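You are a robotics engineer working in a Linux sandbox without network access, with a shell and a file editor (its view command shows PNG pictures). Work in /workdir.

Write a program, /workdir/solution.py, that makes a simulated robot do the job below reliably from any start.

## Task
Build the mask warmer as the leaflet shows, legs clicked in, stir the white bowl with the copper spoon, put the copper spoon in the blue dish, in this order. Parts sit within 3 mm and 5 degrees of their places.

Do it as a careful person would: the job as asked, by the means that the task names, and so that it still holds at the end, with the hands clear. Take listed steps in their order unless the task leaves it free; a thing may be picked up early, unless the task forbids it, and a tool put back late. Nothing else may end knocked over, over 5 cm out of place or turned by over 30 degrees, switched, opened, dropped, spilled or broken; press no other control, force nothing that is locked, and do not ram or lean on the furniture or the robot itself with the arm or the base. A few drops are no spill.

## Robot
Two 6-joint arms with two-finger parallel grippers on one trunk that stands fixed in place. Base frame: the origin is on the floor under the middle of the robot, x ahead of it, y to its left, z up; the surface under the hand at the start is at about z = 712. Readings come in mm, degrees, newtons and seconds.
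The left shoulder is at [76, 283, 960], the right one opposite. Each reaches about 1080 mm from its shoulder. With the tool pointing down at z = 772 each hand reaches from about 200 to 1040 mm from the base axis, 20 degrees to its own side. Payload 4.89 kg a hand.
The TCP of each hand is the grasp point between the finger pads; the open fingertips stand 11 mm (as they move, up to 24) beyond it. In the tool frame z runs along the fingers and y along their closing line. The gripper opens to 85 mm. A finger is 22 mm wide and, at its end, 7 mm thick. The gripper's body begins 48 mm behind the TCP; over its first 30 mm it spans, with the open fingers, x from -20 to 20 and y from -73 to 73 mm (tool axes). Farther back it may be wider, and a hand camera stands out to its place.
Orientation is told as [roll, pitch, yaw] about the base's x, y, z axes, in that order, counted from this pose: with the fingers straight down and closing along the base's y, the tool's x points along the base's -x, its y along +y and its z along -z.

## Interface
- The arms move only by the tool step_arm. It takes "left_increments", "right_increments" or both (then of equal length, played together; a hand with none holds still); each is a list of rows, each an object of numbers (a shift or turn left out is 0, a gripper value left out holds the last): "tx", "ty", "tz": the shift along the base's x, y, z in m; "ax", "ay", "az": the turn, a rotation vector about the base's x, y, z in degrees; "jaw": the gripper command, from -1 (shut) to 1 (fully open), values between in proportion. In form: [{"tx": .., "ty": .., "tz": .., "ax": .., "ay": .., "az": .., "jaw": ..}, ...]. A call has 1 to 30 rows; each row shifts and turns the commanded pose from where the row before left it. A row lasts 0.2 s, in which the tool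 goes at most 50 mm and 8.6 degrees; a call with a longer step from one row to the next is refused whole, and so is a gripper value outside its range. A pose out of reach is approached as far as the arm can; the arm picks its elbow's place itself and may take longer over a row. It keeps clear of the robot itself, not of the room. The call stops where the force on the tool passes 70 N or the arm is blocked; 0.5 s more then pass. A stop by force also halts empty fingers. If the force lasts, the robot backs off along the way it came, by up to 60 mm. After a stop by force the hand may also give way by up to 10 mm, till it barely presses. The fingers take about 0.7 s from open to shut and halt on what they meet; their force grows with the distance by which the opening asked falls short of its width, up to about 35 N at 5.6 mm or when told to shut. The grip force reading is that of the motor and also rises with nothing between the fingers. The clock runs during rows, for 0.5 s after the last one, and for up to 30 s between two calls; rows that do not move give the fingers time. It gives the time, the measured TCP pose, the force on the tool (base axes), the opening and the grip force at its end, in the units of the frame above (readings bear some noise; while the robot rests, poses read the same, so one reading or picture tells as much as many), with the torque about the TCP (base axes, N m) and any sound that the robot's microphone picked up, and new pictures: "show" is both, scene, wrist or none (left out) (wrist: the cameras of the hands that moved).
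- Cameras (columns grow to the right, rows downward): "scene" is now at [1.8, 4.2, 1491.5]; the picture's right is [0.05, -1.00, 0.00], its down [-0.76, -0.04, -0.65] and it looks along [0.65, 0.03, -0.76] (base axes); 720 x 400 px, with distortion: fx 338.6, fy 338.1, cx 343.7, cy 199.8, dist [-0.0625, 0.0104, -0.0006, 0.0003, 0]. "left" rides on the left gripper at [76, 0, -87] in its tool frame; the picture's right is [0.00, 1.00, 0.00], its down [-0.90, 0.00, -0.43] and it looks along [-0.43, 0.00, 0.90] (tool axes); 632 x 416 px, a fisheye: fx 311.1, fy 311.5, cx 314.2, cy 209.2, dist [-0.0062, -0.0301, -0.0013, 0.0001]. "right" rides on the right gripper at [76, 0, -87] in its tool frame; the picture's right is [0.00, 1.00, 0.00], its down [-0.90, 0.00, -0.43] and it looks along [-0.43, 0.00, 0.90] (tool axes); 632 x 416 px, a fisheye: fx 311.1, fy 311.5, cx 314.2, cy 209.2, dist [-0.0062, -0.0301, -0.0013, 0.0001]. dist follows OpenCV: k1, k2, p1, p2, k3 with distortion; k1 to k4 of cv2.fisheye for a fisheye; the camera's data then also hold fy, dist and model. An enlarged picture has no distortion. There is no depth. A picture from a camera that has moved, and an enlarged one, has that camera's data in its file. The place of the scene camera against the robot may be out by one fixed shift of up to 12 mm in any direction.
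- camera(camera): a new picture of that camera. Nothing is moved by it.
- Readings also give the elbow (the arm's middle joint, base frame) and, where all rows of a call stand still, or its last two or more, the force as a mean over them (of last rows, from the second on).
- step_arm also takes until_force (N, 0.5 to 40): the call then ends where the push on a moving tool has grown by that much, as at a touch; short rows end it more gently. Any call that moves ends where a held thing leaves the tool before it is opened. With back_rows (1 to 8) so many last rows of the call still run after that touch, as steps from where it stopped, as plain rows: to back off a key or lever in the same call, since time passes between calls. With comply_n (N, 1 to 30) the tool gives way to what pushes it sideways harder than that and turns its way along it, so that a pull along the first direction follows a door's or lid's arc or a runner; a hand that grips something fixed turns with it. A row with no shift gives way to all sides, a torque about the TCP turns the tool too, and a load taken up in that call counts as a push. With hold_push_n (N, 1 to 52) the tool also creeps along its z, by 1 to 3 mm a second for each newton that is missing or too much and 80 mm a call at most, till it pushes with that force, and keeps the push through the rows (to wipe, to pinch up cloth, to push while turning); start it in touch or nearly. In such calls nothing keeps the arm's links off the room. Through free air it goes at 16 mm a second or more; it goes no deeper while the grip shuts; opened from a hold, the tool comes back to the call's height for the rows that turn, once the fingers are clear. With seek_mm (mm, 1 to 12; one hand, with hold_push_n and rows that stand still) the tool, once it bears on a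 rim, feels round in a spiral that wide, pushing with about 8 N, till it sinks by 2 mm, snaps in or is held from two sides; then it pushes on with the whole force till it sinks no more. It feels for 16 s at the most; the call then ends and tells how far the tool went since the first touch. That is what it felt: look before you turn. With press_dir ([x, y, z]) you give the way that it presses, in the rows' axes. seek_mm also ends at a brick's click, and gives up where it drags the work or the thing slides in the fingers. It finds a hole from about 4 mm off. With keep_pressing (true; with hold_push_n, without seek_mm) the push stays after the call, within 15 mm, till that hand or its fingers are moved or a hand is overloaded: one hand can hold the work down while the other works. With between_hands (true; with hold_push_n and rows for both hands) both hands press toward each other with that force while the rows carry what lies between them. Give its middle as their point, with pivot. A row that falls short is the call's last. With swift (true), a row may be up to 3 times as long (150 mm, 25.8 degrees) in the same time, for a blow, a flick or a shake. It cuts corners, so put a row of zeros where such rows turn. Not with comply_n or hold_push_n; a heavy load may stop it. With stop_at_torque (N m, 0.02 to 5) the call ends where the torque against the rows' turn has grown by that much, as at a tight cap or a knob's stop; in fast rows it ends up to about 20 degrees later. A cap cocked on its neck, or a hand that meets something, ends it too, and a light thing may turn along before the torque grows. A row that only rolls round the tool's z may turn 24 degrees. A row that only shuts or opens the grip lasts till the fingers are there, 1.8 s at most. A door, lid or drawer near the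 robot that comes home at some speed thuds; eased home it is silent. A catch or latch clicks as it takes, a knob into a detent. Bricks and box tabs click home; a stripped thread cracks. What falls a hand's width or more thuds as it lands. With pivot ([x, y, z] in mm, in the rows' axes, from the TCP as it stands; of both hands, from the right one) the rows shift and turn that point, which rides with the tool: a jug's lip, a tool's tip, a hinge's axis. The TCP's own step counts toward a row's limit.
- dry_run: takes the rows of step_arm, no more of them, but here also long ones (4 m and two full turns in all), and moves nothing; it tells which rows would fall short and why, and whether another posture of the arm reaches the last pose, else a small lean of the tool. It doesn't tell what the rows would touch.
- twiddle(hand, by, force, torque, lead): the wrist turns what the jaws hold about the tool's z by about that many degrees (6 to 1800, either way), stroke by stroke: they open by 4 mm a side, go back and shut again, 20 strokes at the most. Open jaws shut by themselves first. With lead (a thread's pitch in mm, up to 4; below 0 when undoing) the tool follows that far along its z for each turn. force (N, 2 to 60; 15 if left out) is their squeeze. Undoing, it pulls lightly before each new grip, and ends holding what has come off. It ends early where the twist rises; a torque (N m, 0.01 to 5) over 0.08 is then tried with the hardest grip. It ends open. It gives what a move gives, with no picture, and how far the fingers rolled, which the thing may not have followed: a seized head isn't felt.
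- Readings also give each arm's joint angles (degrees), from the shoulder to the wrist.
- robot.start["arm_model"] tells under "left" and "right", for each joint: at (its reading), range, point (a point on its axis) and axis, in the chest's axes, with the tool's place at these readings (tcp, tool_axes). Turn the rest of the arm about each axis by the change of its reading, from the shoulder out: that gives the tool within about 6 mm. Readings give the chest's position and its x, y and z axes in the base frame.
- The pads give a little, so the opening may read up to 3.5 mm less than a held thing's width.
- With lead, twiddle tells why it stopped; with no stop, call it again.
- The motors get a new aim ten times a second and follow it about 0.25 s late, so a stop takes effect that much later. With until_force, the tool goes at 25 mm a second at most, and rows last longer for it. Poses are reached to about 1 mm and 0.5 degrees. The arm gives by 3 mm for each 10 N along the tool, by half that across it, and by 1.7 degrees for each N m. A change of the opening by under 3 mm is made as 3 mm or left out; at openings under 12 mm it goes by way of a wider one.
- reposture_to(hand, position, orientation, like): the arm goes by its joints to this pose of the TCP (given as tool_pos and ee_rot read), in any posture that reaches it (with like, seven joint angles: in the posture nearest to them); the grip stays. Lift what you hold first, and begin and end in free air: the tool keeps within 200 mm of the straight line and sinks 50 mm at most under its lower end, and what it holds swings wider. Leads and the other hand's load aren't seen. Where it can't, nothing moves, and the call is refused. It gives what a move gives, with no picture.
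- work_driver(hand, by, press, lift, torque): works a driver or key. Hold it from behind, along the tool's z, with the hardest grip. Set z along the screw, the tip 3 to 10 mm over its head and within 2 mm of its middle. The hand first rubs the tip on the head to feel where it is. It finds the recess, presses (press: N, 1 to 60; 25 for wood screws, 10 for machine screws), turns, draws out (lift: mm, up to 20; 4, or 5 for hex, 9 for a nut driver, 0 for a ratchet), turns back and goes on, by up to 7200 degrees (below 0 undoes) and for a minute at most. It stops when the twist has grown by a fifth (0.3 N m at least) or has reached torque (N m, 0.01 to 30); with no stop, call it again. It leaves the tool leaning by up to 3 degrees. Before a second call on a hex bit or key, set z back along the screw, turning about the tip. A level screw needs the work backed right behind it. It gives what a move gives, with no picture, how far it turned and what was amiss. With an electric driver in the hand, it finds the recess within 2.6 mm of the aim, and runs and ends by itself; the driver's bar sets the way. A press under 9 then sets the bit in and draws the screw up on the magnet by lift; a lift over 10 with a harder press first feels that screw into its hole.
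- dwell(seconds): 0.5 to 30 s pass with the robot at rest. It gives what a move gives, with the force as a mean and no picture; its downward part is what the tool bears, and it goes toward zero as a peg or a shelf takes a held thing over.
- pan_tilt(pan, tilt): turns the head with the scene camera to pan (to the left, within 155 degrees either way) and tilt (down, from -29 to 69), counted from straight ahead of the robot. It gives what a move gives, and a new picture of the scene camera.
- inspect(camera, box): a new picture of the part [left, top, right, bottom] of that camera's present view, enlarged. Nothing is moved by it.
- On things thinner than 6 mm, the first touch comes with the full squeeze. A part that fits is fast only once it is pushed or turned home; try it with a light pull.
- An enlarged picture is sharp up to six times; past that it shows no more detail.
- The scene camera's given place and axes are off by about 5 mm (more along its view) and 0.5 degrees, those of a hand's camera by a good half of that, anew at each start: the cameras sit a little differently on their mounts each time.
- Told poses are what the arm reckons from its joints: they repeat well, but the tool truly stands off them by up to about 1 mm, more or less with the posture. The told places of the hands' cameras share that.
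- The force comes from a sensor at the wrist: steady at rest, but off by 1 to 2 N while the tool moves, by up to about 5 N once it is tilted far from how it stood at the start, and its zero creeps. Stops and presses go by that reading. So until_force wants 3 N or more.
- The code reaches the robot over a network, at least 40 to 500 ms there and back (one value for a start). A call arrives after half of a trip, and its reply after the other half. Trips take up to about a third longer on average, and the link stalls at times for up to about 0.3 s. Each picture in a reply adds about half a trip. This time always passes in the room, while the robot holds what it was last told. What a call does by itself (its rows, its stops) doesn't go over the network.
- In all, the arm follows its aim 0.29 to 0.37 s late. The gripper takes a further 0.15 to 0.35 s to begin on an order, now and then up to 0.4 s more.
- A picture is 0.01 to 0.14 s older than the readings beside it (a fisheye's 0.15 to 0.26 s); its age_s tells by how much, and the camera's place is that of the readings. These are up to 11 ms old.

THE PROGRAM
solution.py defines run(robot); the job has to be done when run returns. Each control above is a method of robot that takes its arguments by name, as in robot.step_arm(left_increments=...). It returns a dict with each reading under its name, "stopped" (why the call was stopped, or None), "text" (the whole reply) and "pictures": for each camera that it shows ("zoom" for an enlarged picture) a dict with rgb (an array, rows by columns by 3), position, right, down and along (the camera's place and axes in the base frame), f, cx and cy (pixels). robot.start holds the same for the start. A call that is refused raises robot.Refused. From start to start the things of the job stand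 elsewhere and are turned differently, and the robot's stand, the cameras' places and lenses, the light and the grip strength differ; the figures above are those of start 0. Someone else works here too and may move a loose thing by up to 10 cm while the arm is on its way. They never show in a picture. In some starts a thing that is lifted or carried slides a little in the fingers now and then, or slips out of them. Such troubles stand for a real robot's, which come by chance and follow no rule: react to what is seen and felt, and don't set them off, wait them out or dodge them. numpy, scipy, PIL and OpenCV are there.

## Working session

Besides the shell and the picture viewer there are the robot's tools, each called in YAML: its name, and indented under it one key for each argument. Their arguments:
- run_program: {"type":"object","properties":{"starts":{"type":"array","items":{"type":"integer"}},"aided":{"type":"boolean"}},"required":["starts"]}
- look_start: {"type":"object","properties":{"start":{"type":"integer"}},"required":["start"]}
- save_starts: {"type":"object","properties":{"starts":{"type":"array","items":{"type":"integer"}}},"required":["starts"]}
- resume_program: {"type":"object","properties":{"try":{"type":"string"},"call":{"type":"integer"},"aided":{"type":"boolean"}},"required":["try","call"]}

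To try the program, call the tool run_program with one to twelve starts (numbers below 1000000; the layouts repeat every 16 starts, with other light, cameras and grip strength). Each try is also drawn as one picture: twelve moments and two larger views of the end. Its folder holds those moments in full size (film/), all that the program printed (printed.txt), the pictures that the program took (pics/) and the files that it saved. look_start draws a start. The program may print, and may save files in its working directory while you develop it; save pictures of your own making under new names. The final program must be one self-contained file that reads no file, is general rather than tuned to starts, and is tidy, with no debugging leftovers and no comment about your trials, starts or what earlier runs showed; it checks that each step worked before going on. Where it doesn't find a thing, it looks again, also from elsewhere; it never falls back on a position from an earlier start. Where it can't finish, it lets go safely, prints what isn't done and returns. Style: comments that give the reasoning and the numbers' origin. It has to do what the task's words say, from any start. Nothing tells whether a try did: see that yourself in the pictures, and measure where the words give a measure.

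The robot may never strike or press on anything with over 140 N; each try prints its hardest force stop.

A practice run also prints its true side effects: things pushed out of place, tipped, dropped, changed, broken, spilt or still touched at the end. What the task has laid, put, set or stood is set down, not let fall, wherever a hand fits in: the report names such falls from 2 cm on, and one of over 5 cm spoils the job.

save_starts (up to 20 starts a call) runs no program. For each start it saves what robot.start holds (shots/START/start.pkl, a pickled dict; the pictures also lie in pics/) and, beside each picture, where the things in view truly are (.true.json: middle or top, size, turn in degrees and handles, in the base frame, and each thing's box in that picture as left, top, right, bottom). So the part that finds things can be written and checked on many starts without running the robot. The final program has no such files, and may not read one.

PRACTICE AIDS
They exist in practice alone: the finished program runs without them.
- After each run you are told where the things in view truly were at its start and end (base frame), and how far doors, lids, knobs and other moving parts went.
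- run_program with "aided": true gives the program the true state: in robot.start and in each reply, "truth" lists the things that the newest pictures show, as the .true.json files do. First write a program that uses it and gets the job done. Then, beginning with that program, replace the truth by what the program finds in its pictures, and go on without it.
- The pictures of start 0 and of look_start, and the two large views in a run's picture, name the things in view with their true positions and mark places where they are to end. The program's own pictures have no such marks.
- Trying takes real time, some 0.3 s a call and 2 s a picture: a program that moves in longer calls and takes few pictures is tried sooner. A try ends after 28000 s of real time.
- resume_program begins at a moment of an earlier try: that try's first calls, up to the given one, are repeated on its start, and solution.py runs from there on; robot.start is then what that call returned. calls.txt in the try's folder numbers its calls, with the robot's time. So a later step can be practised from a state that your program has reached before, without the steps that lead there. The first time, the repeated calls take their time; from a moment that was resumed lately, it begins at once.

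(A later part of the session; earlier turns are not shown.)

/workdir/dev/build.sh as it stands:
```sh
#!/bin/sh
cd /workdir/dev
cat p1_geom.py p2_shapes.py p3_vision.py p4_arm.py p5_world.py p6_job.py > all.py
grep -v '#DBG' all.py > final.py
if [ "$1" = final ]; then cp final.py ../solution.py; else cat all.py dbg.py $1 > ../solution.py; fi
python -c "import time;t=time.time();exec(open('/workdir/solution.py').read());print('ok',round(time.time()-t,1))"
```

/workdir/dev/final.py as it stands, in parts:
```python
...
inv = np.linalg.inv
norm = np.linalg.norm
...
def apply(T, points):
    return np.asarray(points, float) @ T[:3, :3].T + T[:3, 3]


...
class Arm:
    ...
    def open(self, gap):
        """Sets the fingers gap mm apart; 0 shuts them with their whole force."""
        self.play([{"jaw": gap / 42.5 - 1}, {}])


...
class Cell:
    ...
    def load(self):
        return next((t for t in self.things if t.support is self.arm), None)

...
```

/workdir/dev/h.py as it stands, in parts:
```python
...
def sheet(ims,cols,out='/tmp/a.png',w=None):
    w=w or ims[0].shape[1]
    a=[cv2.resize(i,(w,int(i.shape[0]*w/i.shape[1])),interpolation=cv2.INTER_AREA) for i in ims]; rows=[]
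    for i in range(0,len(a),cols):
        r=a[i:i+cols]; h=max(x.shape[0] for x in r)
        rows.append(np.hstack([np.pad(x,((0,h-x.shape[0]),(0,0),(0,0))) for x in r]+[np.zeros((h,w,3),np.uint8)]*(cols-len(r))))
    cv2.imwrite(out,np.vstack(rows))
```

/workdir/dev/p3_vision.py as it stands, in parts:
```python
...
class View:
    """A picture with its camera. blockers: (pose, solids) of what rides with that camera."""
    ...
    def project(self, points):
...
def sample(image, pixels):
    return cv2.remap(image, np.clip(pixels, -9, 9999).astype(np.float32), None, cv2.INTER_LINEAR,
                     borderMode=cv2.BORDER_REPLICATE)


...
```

```bash
cd /workdir/dev; cat dbg.py probe_stir.py; cat lg.sh ov.py ed.py
```

```text
# ===== development only
import time, os, pickle, traceback
_J=[None]; _n=[0]; _log=[]
def _t(): return f"[{_J[0].robot._t:.0f}s c{_J[0].robot._c}]"
def _p(T): return f"({T[0,3]:.1f},{T[1,3]:.1f},{T[2,3]:.1f} y{heading(T[:,0]):.1f} t{tilt(T):.1f})"
def _draw(v,sh,T,others):
    im=np.uint8(v.picture['rgb'])[...,::-1].copy()
    m=edge_matches(v,sh,T,1.0,others)
    if len(m[0]):
        px=v.project(apply(T,m[0])); ok=m[3]&(abs(((px-m[1])*m[2]).sum(1))<max(1.2,.5/v.pixel(T[:3,3])))
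        for p,k in zip(px,ok): cv2.circle(im,tuple(np.int32(p*4)),4,(0,255,0) if k else (255,0,255),-1,cv2.LINE_AA,2)
    return im
_rec=Cell.recognise
def _recognise(self,views,thing,T,freedom,*a,**k):
    import sys
    who=sys._getframe(1).f_code.co_name; view=views[-1]
    r=_rec(self,views,thing,T,freedom,*a,**k); others=self.solids(but=[thing])
    F=r if r is not None else fit(views,thing.shape,T,freedom,others)
    sh,c=agreement(views,thing.shape,F,others); _n[0]+=1
    print(_t(),f"#{_n[0]} {who} {thing.shape.name} {'ok' if r is not None else 'NO'} {_p(F)} d={(F[:3,3]-T[:3,3]).round(1)} r={turn_vector(F@inv(T)).round(1)} ag={sh:.2f}/{c} col={colour_share(view,thing.shape,F,others):.2f}")
    cv2.imwrite(f"ov{_n[0]:03d}.jpg",_draw(view,thing.shape,F,others))
    if len(views)>1: cv2.imwrite(f"ov{_n[0]:03d}far.jpg",_draw(views[0],thing.shape,F,others))
    pickle.dump(dict(picture=dict(view.picture,rgb=cv2.imencode('.jpg',np.uint8(view.picture['rgb']),[1,97])[1]),camera=view.camera,hand=self.arm.pose,gap=self.arm.gap,name=thing.shape.name,T=T,F=F,freedom=np.array(freedom,float),things=[(t.shape.name,t.pose) for t in self.things if t is not thing]),open(f"rec{_n[0]:03d}.pkl",'wb'))
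    return r
Cell.recognise=_recognise
_init=Trouble.__init__
def _tinit(self,*a): _init(self,*a); print(_t(),'TROUBLE',str(a[0])[:330])
Trouble.__init__=_tinit
def _wrap(cls,name,after):
    f=getattr(cls,name)
    def g(self,*a,**k):
        r=f(self,*a,**k); print(_t(),name,after(self,r,*a)); return r
    setattr(cls,name,g)
_wrap(Cell,'calibrate',lambda s,r,*a:(s.mount_error.round(2),_p(a[0].pose)))
_wrap(Cell,'feel_table',lambda s,r,*a:round(s.table,2))
def _before(cls,name,say):
    f=getattr(cls,name)
    def g(self,*a,**k):
        print(_t(),name,say(self,*a)); return f(self,*a,**k)
    setattr(cls,name,g)
_before(Job,'pick',lambda s,th,g:(th.shape.name,_p(th.pose),np.round(posture(th.pose@g)),(s.hold.rest@g)[:3,2:].T.round(2).tolist(),'camx',round((s.hold.rest@g)[0,0],1)))
_before(Job,'bring',lambda s,se,lo:np.round(posture(se.place(lo)@inv(s.load.local))))
_before(Job,'lay_down',lambda s,T,su:_p(T))
_before(Job,'make_room',lambda s,th,*a:th.shape.name)
_wrap(Job,'survey',lambda s,r:[(t.shape.name,t.pose[:2,3].round().tolist()) for t in s.things[:8]])
_wrap(Cell,'seek',lambda s,r,th:(th.shape.name,_p(th.pose)))
_wrap(Job,'line_up',lambda s,r,pl,*a:(s.load.pose[:3,3]-pl[:3,3]).round(2))
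_wrap(Arm,'creep',lambda s,r,g,*a:(r,(s.pose[:3,3]-g[:3,3]).round(1),s.reply['left_ft_force'],_p(_J[0].load.pose) if _J[0].load else ''))
_wrap(Arm,'ease_off',lambda s,r:(s.reply['left_tool_pos'],s.reply['left_ft_force']))
class _Robot:
    def __init__(s,r): s._r=r; s._t=0; s._c=0; s.start=r.start; s.Refused=r.Refused
    def __getattr__(s,n):
        f=getattr(s._r,n)
        def g(**k):
            r=f(**k); s._c+=1; s._t=r.get('time_s',s._t)
            if n=='step_arm':
                ex=[l[:260] for l in r['text'].split('\n') if not l.startswith(('left','right','time_s','chest','head pan','truth')) and 'the force on the tool changed' not in l and l.strip()]
                rows=k.get('left_increments',[{}])
                if ex or 'hold_push_n' in k or rows[0].get('jaw')==-1: print(_t(),'   ',r['left_tool_pos'],'w',r['left_grip_width'],'g',r['left_grip_force'],'F',r['left_ft_force'],ex)
            return r
        return g
_jinit=Job.__init__
def _ji(self,robot): _J[0]=self; _jinit(self,robot)
Job.__init__=_ji
_run=run
def run(robot):
    import sys,io,contextlib
    np.set_printoptions(suppress=True,precision=1,linewidth=200)
    t0=time.process_time(); out=io.StringIO()
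    with contextlib.redirect_stdout(out):
        try: _run(_Robot(robot))
        except Exception: print(traceback.format_exc()[-900:])
    open('log.txt','w').write(out.getvalue())
    L=out.getvalue().strip().split('\n')
    print('cpu',round(time.process_time()-t0),[l.replace('TROUBLE ','')[:75] for l in L if 'TROUBLE' in l][:7],'|',L[-1][:100])

def run(robot):
    np.set_printoptions(suppress=True,precision=1,linewidth=200)
    a=Arm(robot,'left'); middle=a.pose
    V=np.array(VPOSE); V=pose(V[:3,3],Rotation.from_matrix(V[:3,:3]).as_matrix())
    def measure():
        a.move(raised(middle,75),20); a.move(V)
        v=View(robot.camera(camera='left')['pictures']['left']); c=np.array([768,-76,825.])
        x,y=v.project(c).astype(int).tolist(); view=View(robot.inspect(camera='left',box=[x-75,y-75,x+75,y+75])['pictures']['zoom'])
        ticks = np.arange(-40.0, 41); grid = np.stack([*np.meshgrid(ticks, ticks), np.zeros((81, 81))], -1)
        pale = sample(view.logs, view.project(c + grid)) @ np.float32([-1, 0, 1])
        drops = cv2.morphologyEx(pale, cv2.MORPH_TOPHAT, cv2.getStructuringElement(cv2.MORPH_ELLIPSE, (21, 21)))[norm(grid, axis=2) < 28]
        a.move(raised(middle,75)); a.move(middle,10)
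        return round(float(np.mean(drops>.25)),3),round(float(drops.mean()),3),a.gap
    print(measure())
    for dx,dy,dz,R,rounds in CONDS:
        M=pose((dx,dy,dz))@middle
        done=np.arange(1,rounds*12+1)/12; radii=R*np.clip(2*np.minimum(done,rounds-done),0,1)
        a.follow([pose(turn(360*n*UP)@(r,0,0))@M for r,n in zip(radii,done)])
        print((dx,dy,dz,R,rounds),measure())
#!/bin/sh
# lg.sh run start from_call to_call
awk -v a=$3 -v b=$4 '{ if (match($0,/^\[[0-9]+s c[0-9]+\]/)) { s=substr($0,RSTART,RLENGTH); sub(/.* c/,"",s); sub(/\]/,"",s); c=s+0 } if (c>=a && c<=b) print }' /workdir/runs/$1_start$2/log.txt | grep -v "^  File\|~~~\|^    [a-z]\|ease_off" | sed 's/array//g; s/  */ /g' | cut -c1-${5:-190}
exec(open('/workdir/dev/h.py').read())
ims=[]
for a in sys.argv[3:]:
    run,s,n=a.split(':'); d=rec(f'{run}_start{s}',int(n)); v=d['view']
    k=2
    im=draw(v,[(d['shape'],d['F'],d['others'])],k)
    px=v.project(apply(d['F'],d['shape'].points))*k; px=px[v.inside(px/k,0)]; c=(px.min(0)+px.max(0))/2; h=np.ptp(px,axis=0).max()/2+25
    x0,y0=np.maximum(c-h,0).astype(int); x1,y1=(c+h).astype(int)
    im=im[y0:y1,x0:x1].copy(); ims.append(im)
sheet(ims,int(sys.argv[1]),w=int(sys.argv[2]))
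class Ed:
    def __init__(s,f): s.f=f; s.s=open(f).read()
    def rep(s,a,b):
        assert s.s.count(a)==1,(s.s.count(a),a)
        s.s=s.s.replace(a,b); return s
    def between(s,a,b,new):
        i=s.s.index(a); j=s.s.index(b,i); s.s=s.s[:i]+new+s.s[j:]; return s
    def save(s): open(s.f,'w').write(s.s)
```

```bash
cd /workdir/dev; ./build.sh >/dev/null; cat > /tmp/defs.py <<'E'
VPOSE=[[-0.8968,0.4354,0.0793,731.0],[0.4335,0.9002,-0.0403,-134.5],[-0.0889,-0.0017,-0.996,1008.0],[0,0,0,1]]
CONDS=[(-6,0,0,12,4),(-6,0,0,17,4),(-6,0,0,24,4),(-6,0,0,30,4),(0,0,0,20,4)]
E
cat all.py /tmp/defs.py probe_stir.py > ../solution.py; ./lg.sh 040 45 235 330 200; sed -n 250,262p /workdir/runs/040_start45/calls.txt | cut -c1-200
```

```text
[465s c237] #67 spot dish ok (496.7,-286.8,712.0 y128.7 t0.0) d=[0.2 2. 0. ] r=[ 0. 0. -0.1] ag=0.83/184 col=0.79
[471s c240] #68 spot spoon ok (683.7,78.3,712.0 y175.6 t0.0) d=[-1.7 -0.4 0. ] r=[ 0. 0. -1.9] ag=0.88/130 col=0.76
[471s c240] pick ('spoon', '(683.7,78.3,712.0 y175.6 t0.0)', ([-17., 645., 13.]), [[0.0, 0.0, -1.0], [-50.0, 0.0, 24.33]], 'camx', np.float64(1.0))
[479s c243] #69 confirm spoon ok (684.1,78.6,712.0 y176.2 t0.0) d=[0.5 0.2 0. ] r=[0. 0. 0.6] ag=0.75/110 col=0.90
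[483s c245] creep (False, ([ 0.6, -0.6, -0.1]), [0.6, 0.4, 1.0], '')
[485s c246] creep (True, ([ 0.3, -0.4, 3.7]), [0.5, 0.6, 1.9], '')
[485s c247] #70 confirm spoon ok (684.3,78.7,712.0 y176.5 t0.0) d=[0.1 0.1 0. ] r=[0. 0. 0.2] ag=0.76/104 col=1.00
[487s c248] [734.3, 74.8, 736.4] w 12.0 g 36.6 F [0.6, 0.8, 2.2] []
[490s c250] #71 check_load spoon ok (683.6,78.6,742.8 y176.1 t1.0) d=[-0.5 0.3 1.4] r=[ 0.3 1. -0.4] ag=0.80/86 col=0.96
 in hand spoon [-0.5 0.3 1.4] [-0.2 1. 0.4] w 12.0 slide 0.6
[495s c252] #72 confirm bowl ok (768.8,-75.7,803.0 y-14.8 t0.0) d=[-0.1 0.2 0. ] r=[0. 0. 0.2] ag=0.91/240 col=0.96
[495s c253] #73 check_load spoon ok (687.6,-113.3,981.8 y154.0 t3.8) d=[ 0.1 -0.1 1.3] r=[-0.2 0.5 -0.2] ag=0.77/86 col=0.01
 in hand spoon [ 0.1 -0.1 1.3] [0.4 0.4 0.2] w 12.0 slide 1.0
 specks before 0.271
[506s c256] creep (False, ([-0.8, -0.1, 0.3]), [-6.3, 1.1, -0.3], '(783.9,-84.6,899.2 y148.4 t81.8)')
[561s c266] #74 confirm bowl ok (771.4,-74.7,803.0 y-19.4 t0.0) d=[2.6 1. 0. ] r=[ 0. 0. -4.3] ag=0.79/256 col=0.83
 specks after 0.246
[566s c270] #75 confirm bowl ok (770.9,-74.6,803.0 y-16.3 t0.0) d=[-0.5 0.1 0. ] r=[ 0. 0. -1.3] ag=0.84/258 col=0.94
 specks after 0.234
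[566s c272] lay_down (684.3,78.7,712.0 y176.5 t0.0)
[577s c274] creep (True, ([ 0.2, -0. , 16.1]), [0.1, 0.0, 1.7], '(684.3,78.6,713.4 y176.7 t0.4)')
[580s c276] TROUBLE the oil is not mixed yet
Trouble (stir the bowl): the oil is not mixed yet
[591s c280] #76 spot dish ok (494.0,-289.1,712.0 y128.4 t0.0) d=[-1.3 -0.9 0. ] r=[ 0. 0. -0.3] ag=0.95/184 col=0.65
[594s c283] #77 spot dish ok (494.0,-289.0,712.0 y128.5 t0.0) d=[-1.4 0.1 0. ] r=[ 0. 0. -0.3] ag=0.95/184 col=0.75
 suspects spoon 60 0 [(0.75, '(684.0,95.3,712.2 y157.4 t4.2)'), (0.56, '(684.6,96.5,731.4 y158.0 t176.4)'), (0.5, '(684.4,95.4,727.2 y157.9 t7.9)')]
[614s c288] #78 <genexpr> spoon ok (684.4,94.9,711.4 y157.5 t6.1) d=[ 0.3 -0.3 -0.8] r=[-1.7 0.8 0.1] ag=0.90/260 col=0.41
[614s c288] #79 <genexpr> spoon ok (685.0,96.8,732.3 y158.1 t176.5) d=[0.4 0.3 0.9] r=[-2.2 2.5 -0.1] ag=0.65/259 col=0.57
[614s c288] #80 <genexpr> spoon ok (683.4,93.8,723.3 y156.3 t11.5) d=[-1. -1.6 -3.9] r=[-3.1 -1.9 -2. ] ag=0.74/260 col=0.30
[614s c288] #81 <genexpr> spoon NO (681.1,97.1,744.3 y157.2 t167.9) d=[-0.5 0.2 -2.5] r=[ 0.2 -1.5 0.1] ag=0.58/258 col=0.36
[614s c288] seek ('spoon', '(684.4,94.9,711.4 y157.5 t6.1)')
[614s c288] pick ('spoon', '(684.4,94.9,711.4 y157.5 t6.1)', ([-17., 645., -6.]), [[-0.0, -0.09, -1.0], [-50.0, 1.6, 25.63]], 'camx', np.float64(1.0))
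[626s c291] #82 confirm spoon ok (685.1,94.4,711.4 y157.7 t6.1) d=[ 0.8 -0.6 0. ] r=[ 0. -0. 0.2] ag=0.79/110 col=0.95
[631s c293] creep (False, ([ 0.4, -0.3, 0.2]), [0.5, 0.0, 0.4], '')
[632s c294] creep (True, ([-0.6, 0.1, 4. ]), [0.3, -0.2, 1.2], '')
[632s c295] #83 confirm spoon ok (685.2,94.5,711.4 y158.1 t6.1) d=[0.1 0.1 0. ] r=[0. 0. 0.4] ag=0.67/104 col=0.97
[635s c296] [731.6, 76.3, 736.7] w 12.0 g 36.6 F [0.6, -0.1, 1.3] []
[637s c298] #84 check_load spoon ok (685.1,94.2,742.5 y157.7 t6.2) d=[0. 0.2 1.4] r=[-0.1 0.1 -0.4] ag=0.76/85 col=0.97
 in hand spoon [0. 0.2 1.4] [0.2 0. 0.4] w 12.0 slide 1.4
[643s c300] #85 confirm bowl ok (771.4,-74.7,803.0 y-21.1 t0.0) d=[ 0.4 -0.2 0. ] r=[ 0. 0. -6.1] ag=0.70/257 col=0.86
[643s c301] #86 check_load spoon ok (689.6,-112.6,980.7 y154.2 t7.1) d=[ 0.2 -0.3 1.5] r=[-0.5 0. -0.1] ag=0.72/88 col=0.05
 in hand spoon [ 0.2 -0.3 1.5] [ 0.4 -0.2 0. ] w 12.0 slide 1.7
 specks before 0.246
[653s c304] creep (False, ([ 0.1, -0.3, -0.3]), [-6.7, 0.7, -0.4], '(787.6,-84.3,898.7 y149.5 t82.2)')
[708s c314] #87 confirm bowl ok (771.3,-74.9,803.0 y-16.7 t0.0) d=[-0. -0.2 0. ] r=[ 0. 0. -1.7] ag=0.79/255 col=0.84
 specks after 0.0
[708s c316] bring [-51. 773. -1.]
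[716s c318] #88 confirm dish ok (495.5,-290.6,712.0 y128.5 t0.0) d=[ 1.4 -1.6 0. ] r=[0. 0. 0.1] ag=1.00/88 col=0.38
[716s c319] #89 check_load spoon ok (493.1,-289.3,737.4 y128.9 t0.9) d=[-0.7 -0.4 1.2] r=[1. 0.5 0.6] ag=0.76/89 col=0.21
 in hand spoon [-0.7 -0.4 1.2] [-0.3 1.1 -0.5] w 12.0 slide 0.4
[718s c320] line_up [ 0.1 0.1 17.3]
[720s c321] creep (True, ([ 0.2, -0.2, 6.2]), [0.0, -0.8, 2.8], '(495.7,-290.7,718.8 y128.4 t0.2)')
[728s c326] #90 check_seated spoon ok (496.2,-289.4,715.5 y128.5 t0.0) d=[0.7 1.2 0. ] r=[ 0. 0. -0.] ag=0.82/130 col=0.47
[735s c329] #91 check_seated bowl ok (771.2,-74.9,803.0 y-15.0 t0.3) d=[-0.1 0. 0. ] r=[ 0. -0.3 0. ] ag=0.97/238 col=0.77
The job is done.
250 490.1 s camera
251 495.2 s step_arm
252 495.3 s inspect
253 495.5 s camera
254 495.7 s inspect
255 500.8 s step_arm
256 505.6 s step_arm
257 512.4 s step_arm
258 519.2 s step_arm
259 526.0 s step_arm
260 532.8 s step_arm
261 539.6 s step_arm
262 546.4 s step_arm
```

resume_program:
  try: "040_start45"
  call: 256

```text
start 45: the program ran to its end; ended at 657 s after 46 calls; force stops 0; side effects: warm spoon is still touched; picture: runs/042_start45/film.png
truly, at the start (base frame, mm): red candle cup middle [586.0, -27.0, 727.0], turned -84.0 degrees; beeswax candle middle [579.0, -226.0, 732.0], turned -135.0 degrees; warming plate middle [957.0, 68.0, 721.0], turned -103.0 degrees; white bowl middle [702.0, -263.0, 744.0], turned -30.0 degrees; brass leg middle [871.0, 288.0, 765.0], turned -25.0 degrees; brass leg middle [850.0, 243.0, 765.0], turned -25.0 degrees; brass leg middle [828.0, 198.0, 765.0], turned -25.0 degrees; brass leg middle [807.0, 153.0, 765.0], turned -25.0 degrees; copper spoon middle [684.0, 79.0, 720.0], turned 176.0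 degrees; blue dish top [495.0, -288.0, 715.0], turned -51.0 degrees; blue dish middle [495.0, -288.0, 719.0], turned -51.0 degrees; wrapped shea bar middle [446.0, -404.0, 722.0], turned -127.0 degrees; flat oil bottle middle [512.0, -460.0, 721.0], turned -55.0 degrees; honey tin middle [383.0, -347.0, 722.0], turned -135.0 degrees; leg block middle [839.0, 220.0, 722.0], turned -115.0 degrees; pink gift box inner wall middle [366.0, -491.0, 713.0], turned to 0.0 degrees (shut 90.0, open 0.0)
truly, at the end (base frame, mm): red candle cup middle [768.0, -75.0, 734.0], turned -84.0 degrees; beeswax candle middle [766.0, -74.0, 743.0], turned -119.0 degrees; warming plate middle [767.0, -75.0, 807.0], turned -135.0 degrees; white bowl middle [768.0, -75.0, 835.0], turned -45.0 degrees; brass leg middle [694.0, -75.0, 766.0], turned -59.0 degrees; brass leg middle [768.0, -1.0, 766.0], turned -30.0 degrees; brass leg middle [768.0, -148.0, 766.0], turned -55.0 degrees; copper spoon middle [783.0, -76.0, 894.0], turned 81.0 degrees; blue dish top [495.0, -288.0, 715.0], turned -51.0 degrees; warmer base middle [768.0, -75.0, 722.0], turned -135.0 degrees; leaflet middle [979.0, -299.0, 845.0], turned -140.0 degrees; leg block middle [839.0, 220.0, 722.0], turned -115.0 degrees; blue dish middle [495.0, -288.0, 719.0], turned -51.0 degrees; pink gift box left side middle [339.0, -675.0, 713.0], turned to 0.0 degrees (shut 90.0, open 0.0); pink gift box middle [260.0, -597.0, 713.0], turned 135.0 degrees; pink gift box left front ear middle [407.0, -606.0, 713.0], turned to -0.0 degrees (shut 90.0, open 0.0)
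truly, parts that move: pink gift box inner wall turns from 90 (shut) to 0 (open) degrees: 0 at the start, 0 to 0 on the way, 0 at the end; pink gift box left side turns from 90 (shut) to 0 (open) degrees: 0 at the start, 0 to 0 on the way, 0 at the end; pink gift box left front ear turns from 90 (shut) to 0 (open) degrees: -0 at the start, -0 to -0 on the way, -0 at the end; pink gift box front wall turns from 90 (shut) to 0 (open) degrees: -0 at the start, -0 to -0 on the way, -0 at the end
(0.254, 0.213, 12.0)
(-6, 0, 0, 12, 4) (0.252, 0.199, 12.0)
(-6, 0, 0, 17, 4) (0.239, 0.165, 2.0)
(-6, 0, 0, 24, 4) (0.237, 0.153, 2.0)
(-6, 0, 0, 30, 4) (0.234, 0.137, 2.0)
(0, 0, 0, 20, 4) (0.233, 0.139, 2.0)
```

```bash
cd /workdir/runs/042_start45; ls . pics film | head -70; cat printed.txt; tail -50 calls.txt | cut -c1-100; cat /workdir/dev/h.py
```

```text
.:
calls.txt
film
film.png
pics
printed.txt
solution.py

film:
00_501s.png
01_528s.png
02_528s.png
03_560s.png
04_560s.png
05_589s.png
06_589s.png
07_621s.png
08_621s.png
09_657s.png
10_657s.png
11_657s.png

pics:
302_left.json
302_left.png
303_zoom.json
303_zoom.png
311_left.json
311_left.png
312_zoom.json
312_zoom.png
320_left.json
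320_left.png
321_zoom.json
321_zoom.png
329_left.json
329_left.png
330_zoom.json
330_zoom.png
338_left.json
338_left.png
339_zoom.json
339_zoom.png
346_left.json
346_left.png
347_zoom.json
347_zoom.png
(0.254, 0.213, 12.0)
(-6, 0, 0, 12, 4) (0.252, 0.199, 12.0)
(-6, 0, 0, 17, 4) (0.239, 0.165, 2.0)
(-6, 0, 0, 24, 4) (0.237, 0.153, 2.0)
(-6, 0, 0, 30, 4) (0.234, 0.137, 2.0)
(0, 0, 0, 20, 4) (0.233, 0.139, 2.0)
253 495.5 s camera
254 495.7 s inspect
255 500.8 s step_arm
256 505.6 s step_arm
257 508.0 s step_arm
258 512.6 s step_arm
259 512.7 s camera
260 512.9 s inspect
261 517.6 s step_arm
262 521.2 s step_arm
263 528.0 s step_arm
264 532.8 s step_arm
265 535.1 s step_arm
266 539.7 s step_arm
267 539.8 s camera
268 540.0 s inspect
269 544.6 s step_arm
270 548.2 s step_arm
271 555.0 s step_arm
272 559.8 s step_arm
273 562.2 s step_arm
274 566.8 s step_arm
275 566.9 s camera
276 567.1 s inspect
277 571.8 s step_arm
278 575.3 s step_arm
279 582.1 s step_arm
280 586.9 s step_arm
281 589.3 s step_arm
282 593.9 s step_arm
283 594.0 s camera
284 594.2 s inspect
285 598.8 s step_arm
286 602.4 s step_arm
287 609.2 s step_arm
288 614.0 s step_arm
289 616.4 s step_arm
290 621.0 s step_arm
291 621.1 s camera
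292 621.3 s inspect
293 626.0 s step_arm
294 629.5 s step_arm
295 636.3 s step_arm
296 641.1 s step_arm
297 643.5 s step_arm
298 648.1 s step_arm
299 648.2 s camera
300 648.4 s inspect
301 653.0 s step_arm
302 656.6 s step_arm
import pickle,glob,json,time,sys
for f in ('p1_geom','p2_shapes','p3_vision','p4_arm','p5_world','p6_job'): exec(open(f'/workdir/dev/{f}.py').read())
np.set_printoptions(suppress=True,linewidth=200,precision=2)
SH={s.name:s for s in (BASE,CUP,CANDLE,BLOCK,PLATE,BOWL,SPOON,DISH,LEG)}
def P(T): return f"({T[0,3]:.1f},{T[1,3]:.1f},{T[2,3]:.1f} y{heading(T[:,0]):.1f} t{tilt(T):.1f})"
def pic(path):
    d=json.load(open(path+'.json')); d['rgb']=cv2.imread(path+'.png')[...,::-1].copy(); return d
def rec(run,n):
    """view, shape, T, freedom, others, hand, gap of a recognise call"""
    d=pickle.load(open(glob.glob(f'/workdir/runs/{run}*/rec{n:03d}.pkl')[0],'rb'))
    d['picture']['rgb']=cv2.imdecode(d['picture']['rgb'],1)
    v=View(d['picture'],[(d['hand'],hand_solids(d['gap']))]); v.camera=d['camera']
    d['view']=v; d['shape']=SH[d['name']]; d['others']=[(T,SH[n].solids) for n,T in d['things']]
    return d
def draw(v,items,scale=1):
    im=cv2.resize(np.uint8(v.picture['rgb'])[...,::-1],None,fx=scale,fy=scale,interpolation=cv2.INTER_CUBIC).copy()
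    for sh,T,*o in items:
        o=o[0] if o else ()
        m=edge_matches(v,sh,T,1.0,o)
        if not len(m[0]): continue
        px=v.project(apply(T,m[0])); ok=m[3]&(abs(((px-m[1])*m[2]).sum(1))<max(1.2,.5/v.pixel(T[:3,3])))
        for p,k in zip(px,ok): cv2.circle(im,tuple(np.int32(((p+.5)*scale-.5)*4)),4,(0,255,0) if k else (255,0,255),-1,cv2.LINE_AA,2)
    return im
def sheet(ims,cols,out='/tmp/a.png',w=None):
    w=w or ims[0].shape[1]
    a=[cv2.resize(i,(w,int(i.shape[0]*w/i.shape[1])),interpolation=cv2.INTER_AREA) for i in ims]; rows=[]
    for i in range(0,len(a),cols):
        r=a[i:i+cols]; h=max(x.shape[0] for x in r)
        rows.append(np.hstack([np.pad(x,((0,h-x.shape[0]),(0,0),(0,0))) for x in r]+[np.zeros((h,w,3),np.uint8)]*(cols-len(r))))
    cv2.imwrite(out,np.vstack(rows))
```

View /workdir/runs/042_start45/film.png

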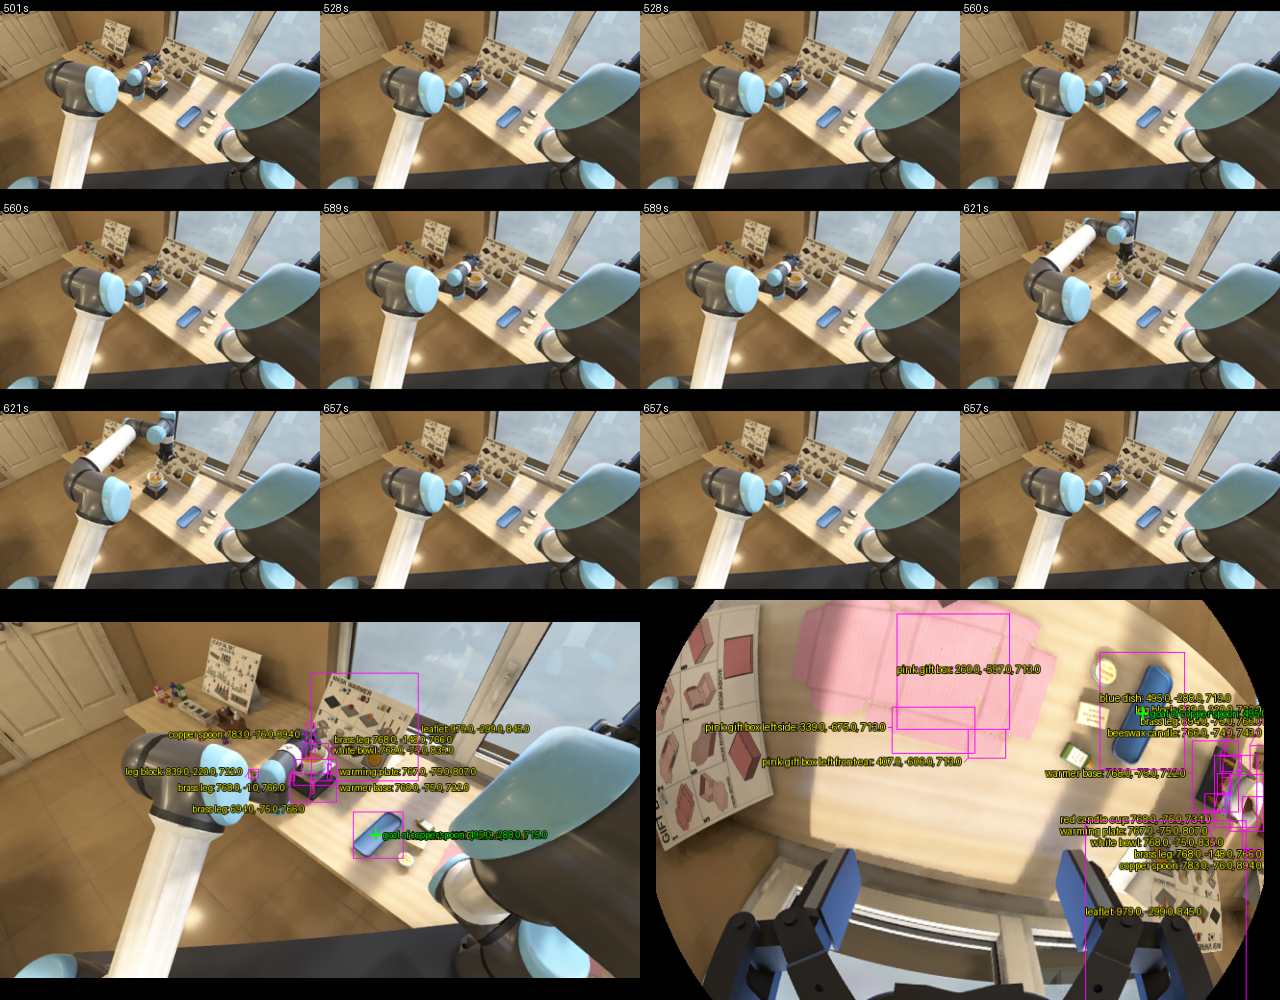

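```bash
cd /workdir/dev; python - <<'E'
exec(open('h.py').read())
ims=[cv2.imread(f) for f in sorted(glob.glob('../runs/042_start45/pics/*_left.png'))]
ims=[i[40:330,160:470] for i in ims]
sheet(ims,3,w=420)
E
```

```text
(no output)
```

View /tmp/a.png

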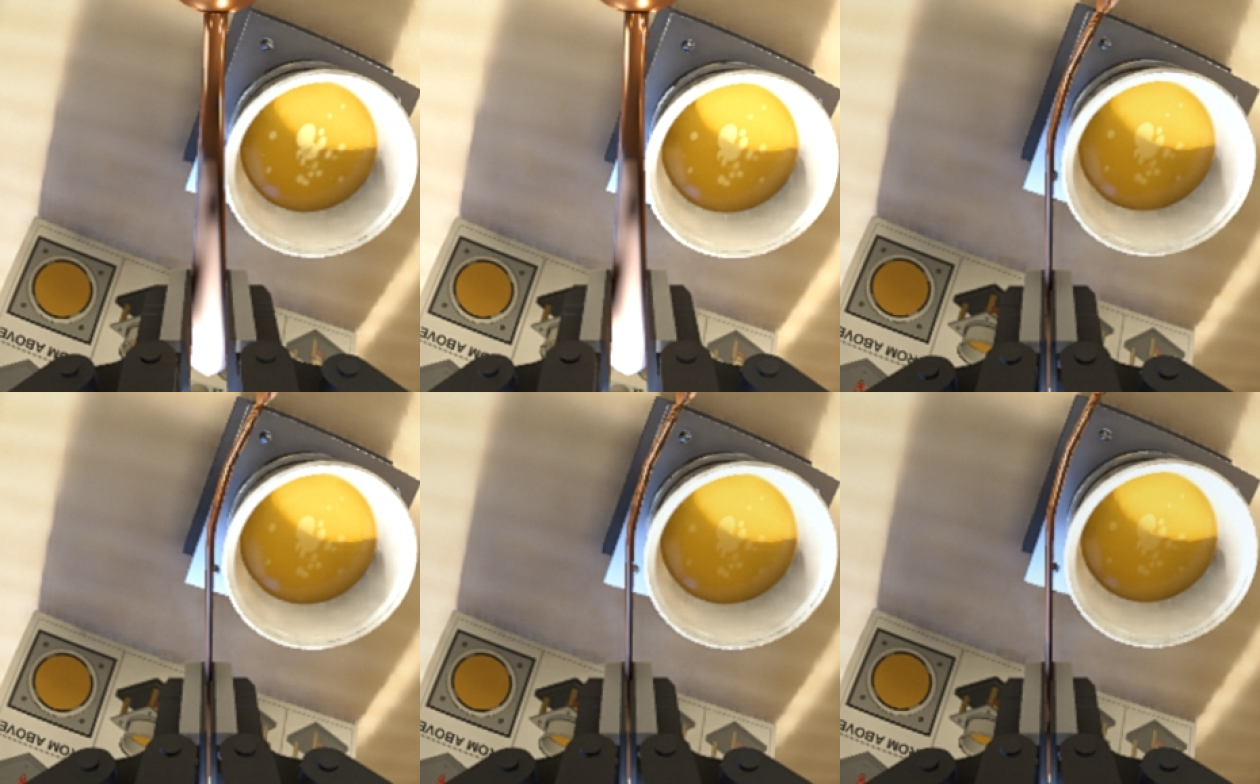

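```bash
cd /workdir/runs; ls -d 041*; cat 041*/printed.txt | cut -c1-400; tail -25 041*/solution.py; ls 040_start45/oil*; grep -l "specks after" */log.txt | while read f; do echo $f $(grep "specks" $f | awk '{printf "%s ", $3}'); done
```

```text
041_start45
hand [[-0.104, 0.493, 0.864, 770.2], [0.061, 0.87, -0.489, -77.2], [-0.993, 0.002, -0.12, 952.1], [0.0, 0.0, 0.0, 1.0]] 12.0
{'name': 'white bowl', 'centre': [768.0, -76.0, 835.0], 'size': [122.0, 122.0, 64.0], 'yaw': -46.0, 'tilt': 0, 'foot_top_z': [803.0, 867.0]}
{'name': 'copper spoon', 'centre': [780.0, -82.0, 900.0], 'size': [175.0, 33.0, 16.0], 'yaw': 138.0, 'tilt': 84, 'foot_top_z': [812.0, 988.0]}
{'name': 'white bowl', 'centre': [768.0, -76.0, 835.0], 'size': [122.0, 122.0, 64.0], 'yaw': -46.0, 'tilt': 0, 'foot_top_z': [803.0, 867.0]}
{'name': 'copper spoon', 'centre': [780.0, -82.0, 900.0], 'size': [175.0, 33.0, 16.0], 'yaw': 138.0, 'tilt': 84, 'foot_top_z': [812.0, 988.0]}
0 [ 0.7 12.2  0. ] [-6.5, 1.0, -0.9] 12.0 [780.0, -69.0, 900.0] 84 138.0 [812.0, 988.0] [768.0, -76.0, 835.0]
3 [-26.    0.9  -0.2] [-6.5, 1.3, -1.4] 12.0 [754.0, -81.0, 900.0] 84 138.0 [812.0, 988.0] [768.0, -76.0, 835.0]
6 [ -0.1 -26.3   0.3] [-7.1, 1.5, -1.0] 12.0 [780.0, -108.0, 901.0] 84 138.0 [812.0, 989.0] [768.0, -76.0, 835.0]
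9 [25.9 -0.4  0. ] [-6.9, 0.5, -0.6] 12.0 [806.0, -82.0, 900.0] 84 138.0 [812.0, 988.0] [768.0, -76.0, 835.0]
12 [-0.2 26.8 -0.1] [-6.4, 0.9, -0.8] 12.0 [780.0, -55.0, 900.0] 84 138.0 [812.0, 988.0] [768.0, -76.0, 835.0]
15 [-25.8  -0.4   0.3] [-6.2, 1.2, -1.0] 12.0 [754.0, -82.0, 900.0] 84 137.0 [812.0, 989.0] [768.0, -76.0, 835.0]
18 [  0.4 -25.5  -0.1] [-6.8, 1.4, 0.1] 12.0 [780.0, -107.0, 900.0] 84 137.0 [812.0, 988.0] [768.0, -76.0, 835.0]
21 [25.6 -0.9  0.4] [-6.9, 1.0, -1.4] 12.0 [806.0, -82.0, 901.0] 84 137.0 [812.0, 989.0] [768.0, -76.0, 835.0]
24 [-0.1 26.   0. ] [-6.0, 0.8, -0.9] 12.0 [780.0, -56.0, 900.0] 84 137.0 [812.0, 988.0] [768.0, -76.0, 835.0]
27 [-26.    0.4  -0.5] [-6.8, 1.8, -1.0] 12.0 [754.0, -81.0, 900.0] 84 135.0 [811.0, 988.0] [768.0, -76.0, 835.0]
30 [  0.4 -26.    0.1] [-6.9, 1.2, -0.2] 12.0 [780.0, -108.0, 900.0] 84 136.0 [812.0, 989.0] [768.0, -76.0, 835.0]
33 [25.8  0.   0.4] [-7.1, 1.2, -1.4] 12.0 [806.0, -82.0, 900.0] 84 137.0 [812.0, 989.0] [768.0, -76.0, 835.0]
    if not job.attempt("survey the table", job.survey):
        print("Not done: the whole job.")
        return
    steps = job.steps()
    while steps and job.attempt(*steps[0]):
        steps.pop(0)
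    job.attempt("take the hand away", job.withdraw)
    print("Not done: " + "; ".join(task for task, _ in steps) + "." if steps else "The job is done.")

def run(robot):
    np.set_printoptions(suppress=True,precision=1,linewidth=200)
    a=Arm(robot,'left'); print('hand',a.pose.round(3).tolist(),a.gap)
    def tr(r):
        for t in r.get('truth',[]):
            if t['name'] in('copper spoon','white bowl'): print({k:v for k,v in t.items() if k!='box'})
    r=robot.camera(camera='scene'); tr(r); v=View(r['pictures']['scene'])
    x,y=v.project(np.array([768,-75,880.])).astype(int).tolist()
    robot.inspect(camera='scene',box=[x-50,y-45,x+50,y+45]); r=robot.camera(camera='left'); tr(r)
    middle=a.pose
    done=np.arange(1,3*12+1)/12; radii=26*np.clip(2*done,0,1)
    ps=[pose(turn(360*n*UP)@(r,0,0))@middle for r,n in zip(radii,done)]
    for k in range(0,36,3):
        a.play(a.rows(ps[k:k+3])+[{}]); r=robot.camera(camera='left'); 
        t={t['name']:t for t in r['truth']}; s=t.get('copper spoon',{})
        print(k,(a.pose-middle)[:3,3],a.reply['left_ft_force'],a.gap,s.get('centre'),s.get('tilt'),s.get('yaw'),s.get('foot_top_z'),t.get('white bowl',{}).get('centre'))
040_start45/oil254.pkl
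040_start45/oil267.pkl
040_start45/oil268.pkl
040_start45/oil271.pkl
040_start45/oil272.pkl
040_start45/oil302.pkl
040_start45/oil315.pkl
040_start45/oil316.pkl
040_start37/log.txt 0.271 0.0 0.0 0.0 0.0
040_start44/log.txt 0.261 0.0
040_start45/log.txt 0.271 0.246 0.234 0.246 0.0
040_start50/log.txt 0.263 0.0
```

```bash
cd /workdir/dev; python - <<'E'
exec(open('h.py').read())
ims=[]
for n in (254,267,302,315):
    d=pickle.load(open(f'../runs/040_start45/oil{n}.pkl','rb')); v=View(d['picture']); v.camera=d['camera']
    middle=apply(d['bowl'],(0,0,22))
    ticks = np.arange(-40.0, 41); grid = np.stack([*np.meshgrid(ticks, ticks), np.zeros((81, 81))], -1)
    pale = sample(v.logs, v.project(middle + grid)) @ np.float32([-1, 0, 1])
    drops = cv2.morphologyEx(pale, cv2.MORPH_TOPHAT, cv2.getStructuringElement(cv2.MORPH_ELLIPSE, (21, 21)))[norm(grid, axis=2) < 28]
    print(n,drops.mean(),np.percentile(drops,90),d['gap'],(inv(d['hand'])@d['spoon']).round(2).tolist())
    ims.append(np.uint8(d['picture']['rgb'])[...,::-1])
sheet(ims,4,w=320)
E
ls -d ../runs/0[01]* | tr '\n' ' ' | cut -c1-1500; grep -l -i "round\|stir" ../runs/0[01]*/printed.txt | head -20
```

```text
254 0.22650394 0.8151841 12.0 [[1.0, 0.0, -0.02, 50.4], [0.0, -1.0, 0.0, 0.21], [-0.02, -0.0, -1.0, 21.78], [0.0, 0.0, 0.0, 1.0]]
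267 0.14717117 0.5357614 2.0 [[1.0, 0.0, -0.02, 50.4], [0.0, -1.0, 0.0, 0.21], [-0.02, -0.0, -1.0, 21.78], [0.0, 0.0, 0.0, 1.0]]
302 0.14854863 0.53563493 12.0 [[1.0, 0.0, -0.0, 49.23], [0.0, -1.0, 0.09, -0.65], [-0.0, -0.09, -1.0, 22.86], [0.0, 0.0, 0.0, 1.0]]
315 0.030519214 0.07082729 12.0 [[1.0, 0.0, -0.0, 49.23], [0.0, -1.0, 0.09, -0.65], [-0.0, -0.09, -1.0, 22.86], [0.0, 0.0, 0.0, 1.0]]
../runs/002_start0 ../runs/003_start0 ../runs/004_start0 ../runs/005_start0 ../runs/006_start0 ../runs/007_start16 ../runs/007_start17 ../runs/007_start18 ../runs/007_start19 ../runs/007_start20 ../runs/007_start21 ../runs/007_start22 ../runs/007_start23 ../runs/007_start24 ../runs/007_start25 ../runs/007_start26 ../runs/007_start27 ../runs/008_start16 ../runs/008_start18 ../runs/008_start21 ../runs/008_start22 ../runs/008_start27 ../runs/008_start29 ../runs/009_start21 ../runs/009_start22 ../runs/010_start0 ../runs/011_start0 ../runs/012_start0 ../runs/013_start0 ../runs/014_start0 ../runs/015_start0 ../runs/016_start0 ../runs/017_start0 ../runs/018_start0 ../runs/019_start0 
```

View /tmp/a.png

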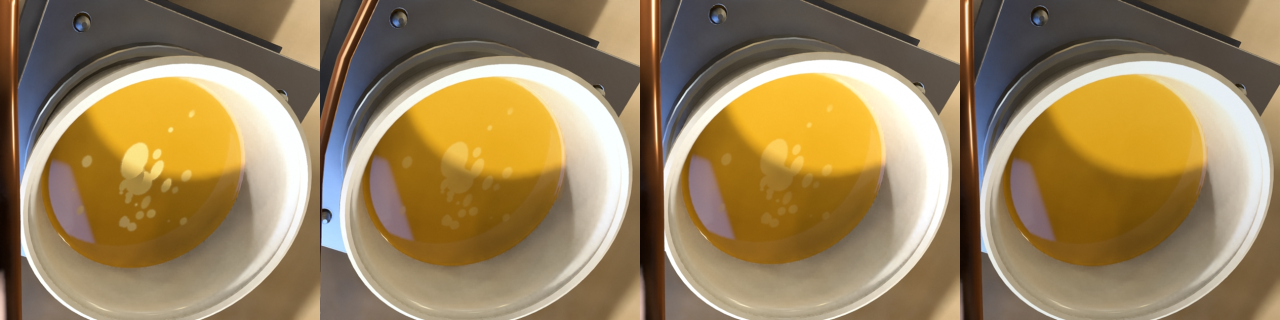

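```bash
cd /workdir/dev; grep -A2 "specks before" ../runs/040_start50/log.txt ../runs/040_start44/log.txt | cut -c1-200; ls ../runs/040_start50/oil*; python - <<'E'
exec(open('h.py').read())
f=sorted(glob.glob('../runs/040_start50/oil*.pkl'))[0]
d=pickle.load(open(f,'rb'))
open('/tmp/defs.py','w').write(f"VPOSE={d['hand'].round(4).tolist()}\nCEN={apply(d['bowl'],(0,0,22)).round(1).tolist()}\n")
E
sed -i 's/c=np.array(\[768,-76,825.\])/c=np.array(CEN)/' probe_stir.py; cat /tmp/defs.py
echo "CONDS=[(0,0,7,21,4),(0,0,4,21,4),(0,0,0,14,4),(0,0,0,21,4),(0,0,0,26,4)]" > /tmp/c.py; cat all.py /tmp/defs.py /tmp/c.py probe_stir.py > ../solution.py
```

```text
../runs/040_start50/log.txt:   specks before 0.263
../runs/040_start50/log.txt-[607s c275] creep (False, array([0.8, 0.2, 0.8]), [1.5, 1.2, 1.2], '(678.6,-119.7,899.5 y149.2 t82.0)')
../runs/040_start50/log.txt-[664s c285] #80 confirm bowl ok (661.8,-110.3,802.7 y12.4 t0.0) d=[-0.2  0.2  0. ] r=[ 0.   0.  -2.3] ag=0.63/252 col=1.00
--
../runs/040_start44/log.txt:   specks before 0.261
../runs/040_start44/log.txt-[645s c298] creep (False, array([-0.2, -0.1,  1.3]), [-3.5, -0.2, -1.8], '(785.8,60.8,900.7 y164.7 t81.7)')
../runs/040_start44/log.txt-[700s c308] #97 confirm bowl ok (768.3,65.6,803.5 y8.4 t0.0) d=[-0.2  0.1  0. ] r=[ 0.   0.  -6.9] ag=0.81/252 col=1.00
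../runs/040_start50/oil273.pkl
../runs/040_start50/oil286.pkl
../runs/040_start50/oil287.pkl
VPOSE=[[-0.8508, 0.5255, -0.0006, 629.7], [0.5255, 0.8508, 0.0024, -172.9], [0.0017, 0.0017, -1.0, 1008.1], [0.0, 0.0, 0.0, 1.0]]
CEN=[662.0, -110.5, 824.7]
```

resume_program:
  try: "040_start50"
  call: 275

```text
start 50: the program ran to its end; ended at 770 s after 46 calls; force stops 0; side effects: warm spoon is still touched; picture: runs/043_start50/film.png
truly, at the start (base frame, mm): red candle cup middle [446.0, -98.0, 727.0], turned 139.0 degrees; beeswax candle middle [385.0, -167.0, 732.0], turned -36.0 degrees; warming plate middle [898.0, 80.0, 721.0], turned 164.0 degrees; white bowl middle [536.0, -250.0, 744.0], turned -60.0 degrees; brass leg middle [775.0, 164.0, 765.0], turned -61.0 degrees; brass leg middle [731.0, 141.0, 765.0], turned -61.0 degrees; brass leg middle [687.0, 117.0, 765.0], turned -61.0 degrees; brass leg middle [643.0, 93.0, 765.0], turned -61.0 degrees; copper spoon middle [533.0, 0.0, 720.0], turned 87.0 degrees; blue dish top [372.0, -305.0, 715.0], turned -40.0 degrees; leaflet middle [767.0, -386.0, 845.0], turned -142.0 degrees; blue dish middle [372.0, -305.0, 719.0], turned -40.0 degrees; flat oil bottle middle [406.0, -495.0, 721.0], turned -55.0 degrees; wrapped shea bar middle [340.0, -439.0, 722.0], turned -127.0 degrees; warmer base middle [662.0, -110.0, 722.0], turned -135.0 degrees; honey tin middle [277.0, -382.0, 722.0], turned -135.0 degrees
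truly, at the end (base frame, mm): red candle cup middle [661.0, -111.0, 734.0], turned 154.0 degrees; beeswax candle middle [663.0, -111.0, 743.0], turned -21.0 degrees; warming plate middle [662.0, -110.0, 807.0], turned 135.0 degrees; white bowl middle [663.0, -109.0, 835.0], turned -44.0 degrees; brass leg middle [588.0, -110.0, 766.0], turned -76.0 degrees; brass leg middle [662.0, -184.0, 766.0], turned -77.0 degrees; copper spoon middle [677.0, -111.0, 901.0], turned 106.0 degrees; blue dish top [372.0, -305.0, 715.0], turned -40.0 degrees; warmer base middle [662.0, -110.0, 722.0], turned -135.0 degrees; leaflet middle [767.0, -386.0, 845.0], turned -142.0 degrees; leg block middle [709.0, 129.0, 722.0], turned -151.0 degrees; second window handle middle [697.0, -758.0, 1077.0], turned to 0.0 degrees (shut 0.0, open 90.0); blue dish middle [372.0, -305.0, 719.0], turned -40.0 degrees; pink gift box left front ear middle [301.0, -641.0, 713.0], turned to -0.0 degrees (shut 90.0, open 0.0)
truly, parts that move: second window handle turns from 0 (shut) to 90 (open) degrees: 0 at the start, 0 to 0 on the way, 0 at the end; pink gift box left front ear turns from 90 (shut) to 0 (open) degrees: -0 at the start, -0 to -0 on the way, -0 at the end; pink gift box inner wall turns from 90 (shut) to 0 (open) degrees: 0 at the start, 0 to 0 on the way, 0 at the end; pink gift box wall top turns from 90 (shut) to 0 (open) degrees: -0 at the start, -0 to -0 on the way, -0 at the end
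(0.253, 0.181, 12.2)
(0, 0, 7, 21, 4) (0.241, 0.153, 11.5)
(0, 0, 4, 21, 4) (0.24, 0.141, 11.5)
(0, 0, 0, 14, 4) (0.238, 0.141, 2.6)
(0, 0, 0, 21, 4) (0.235, 0.131, 2.6)
(0, 0, 0, 26, 4) (0.232, 0.132, 2.6)
```

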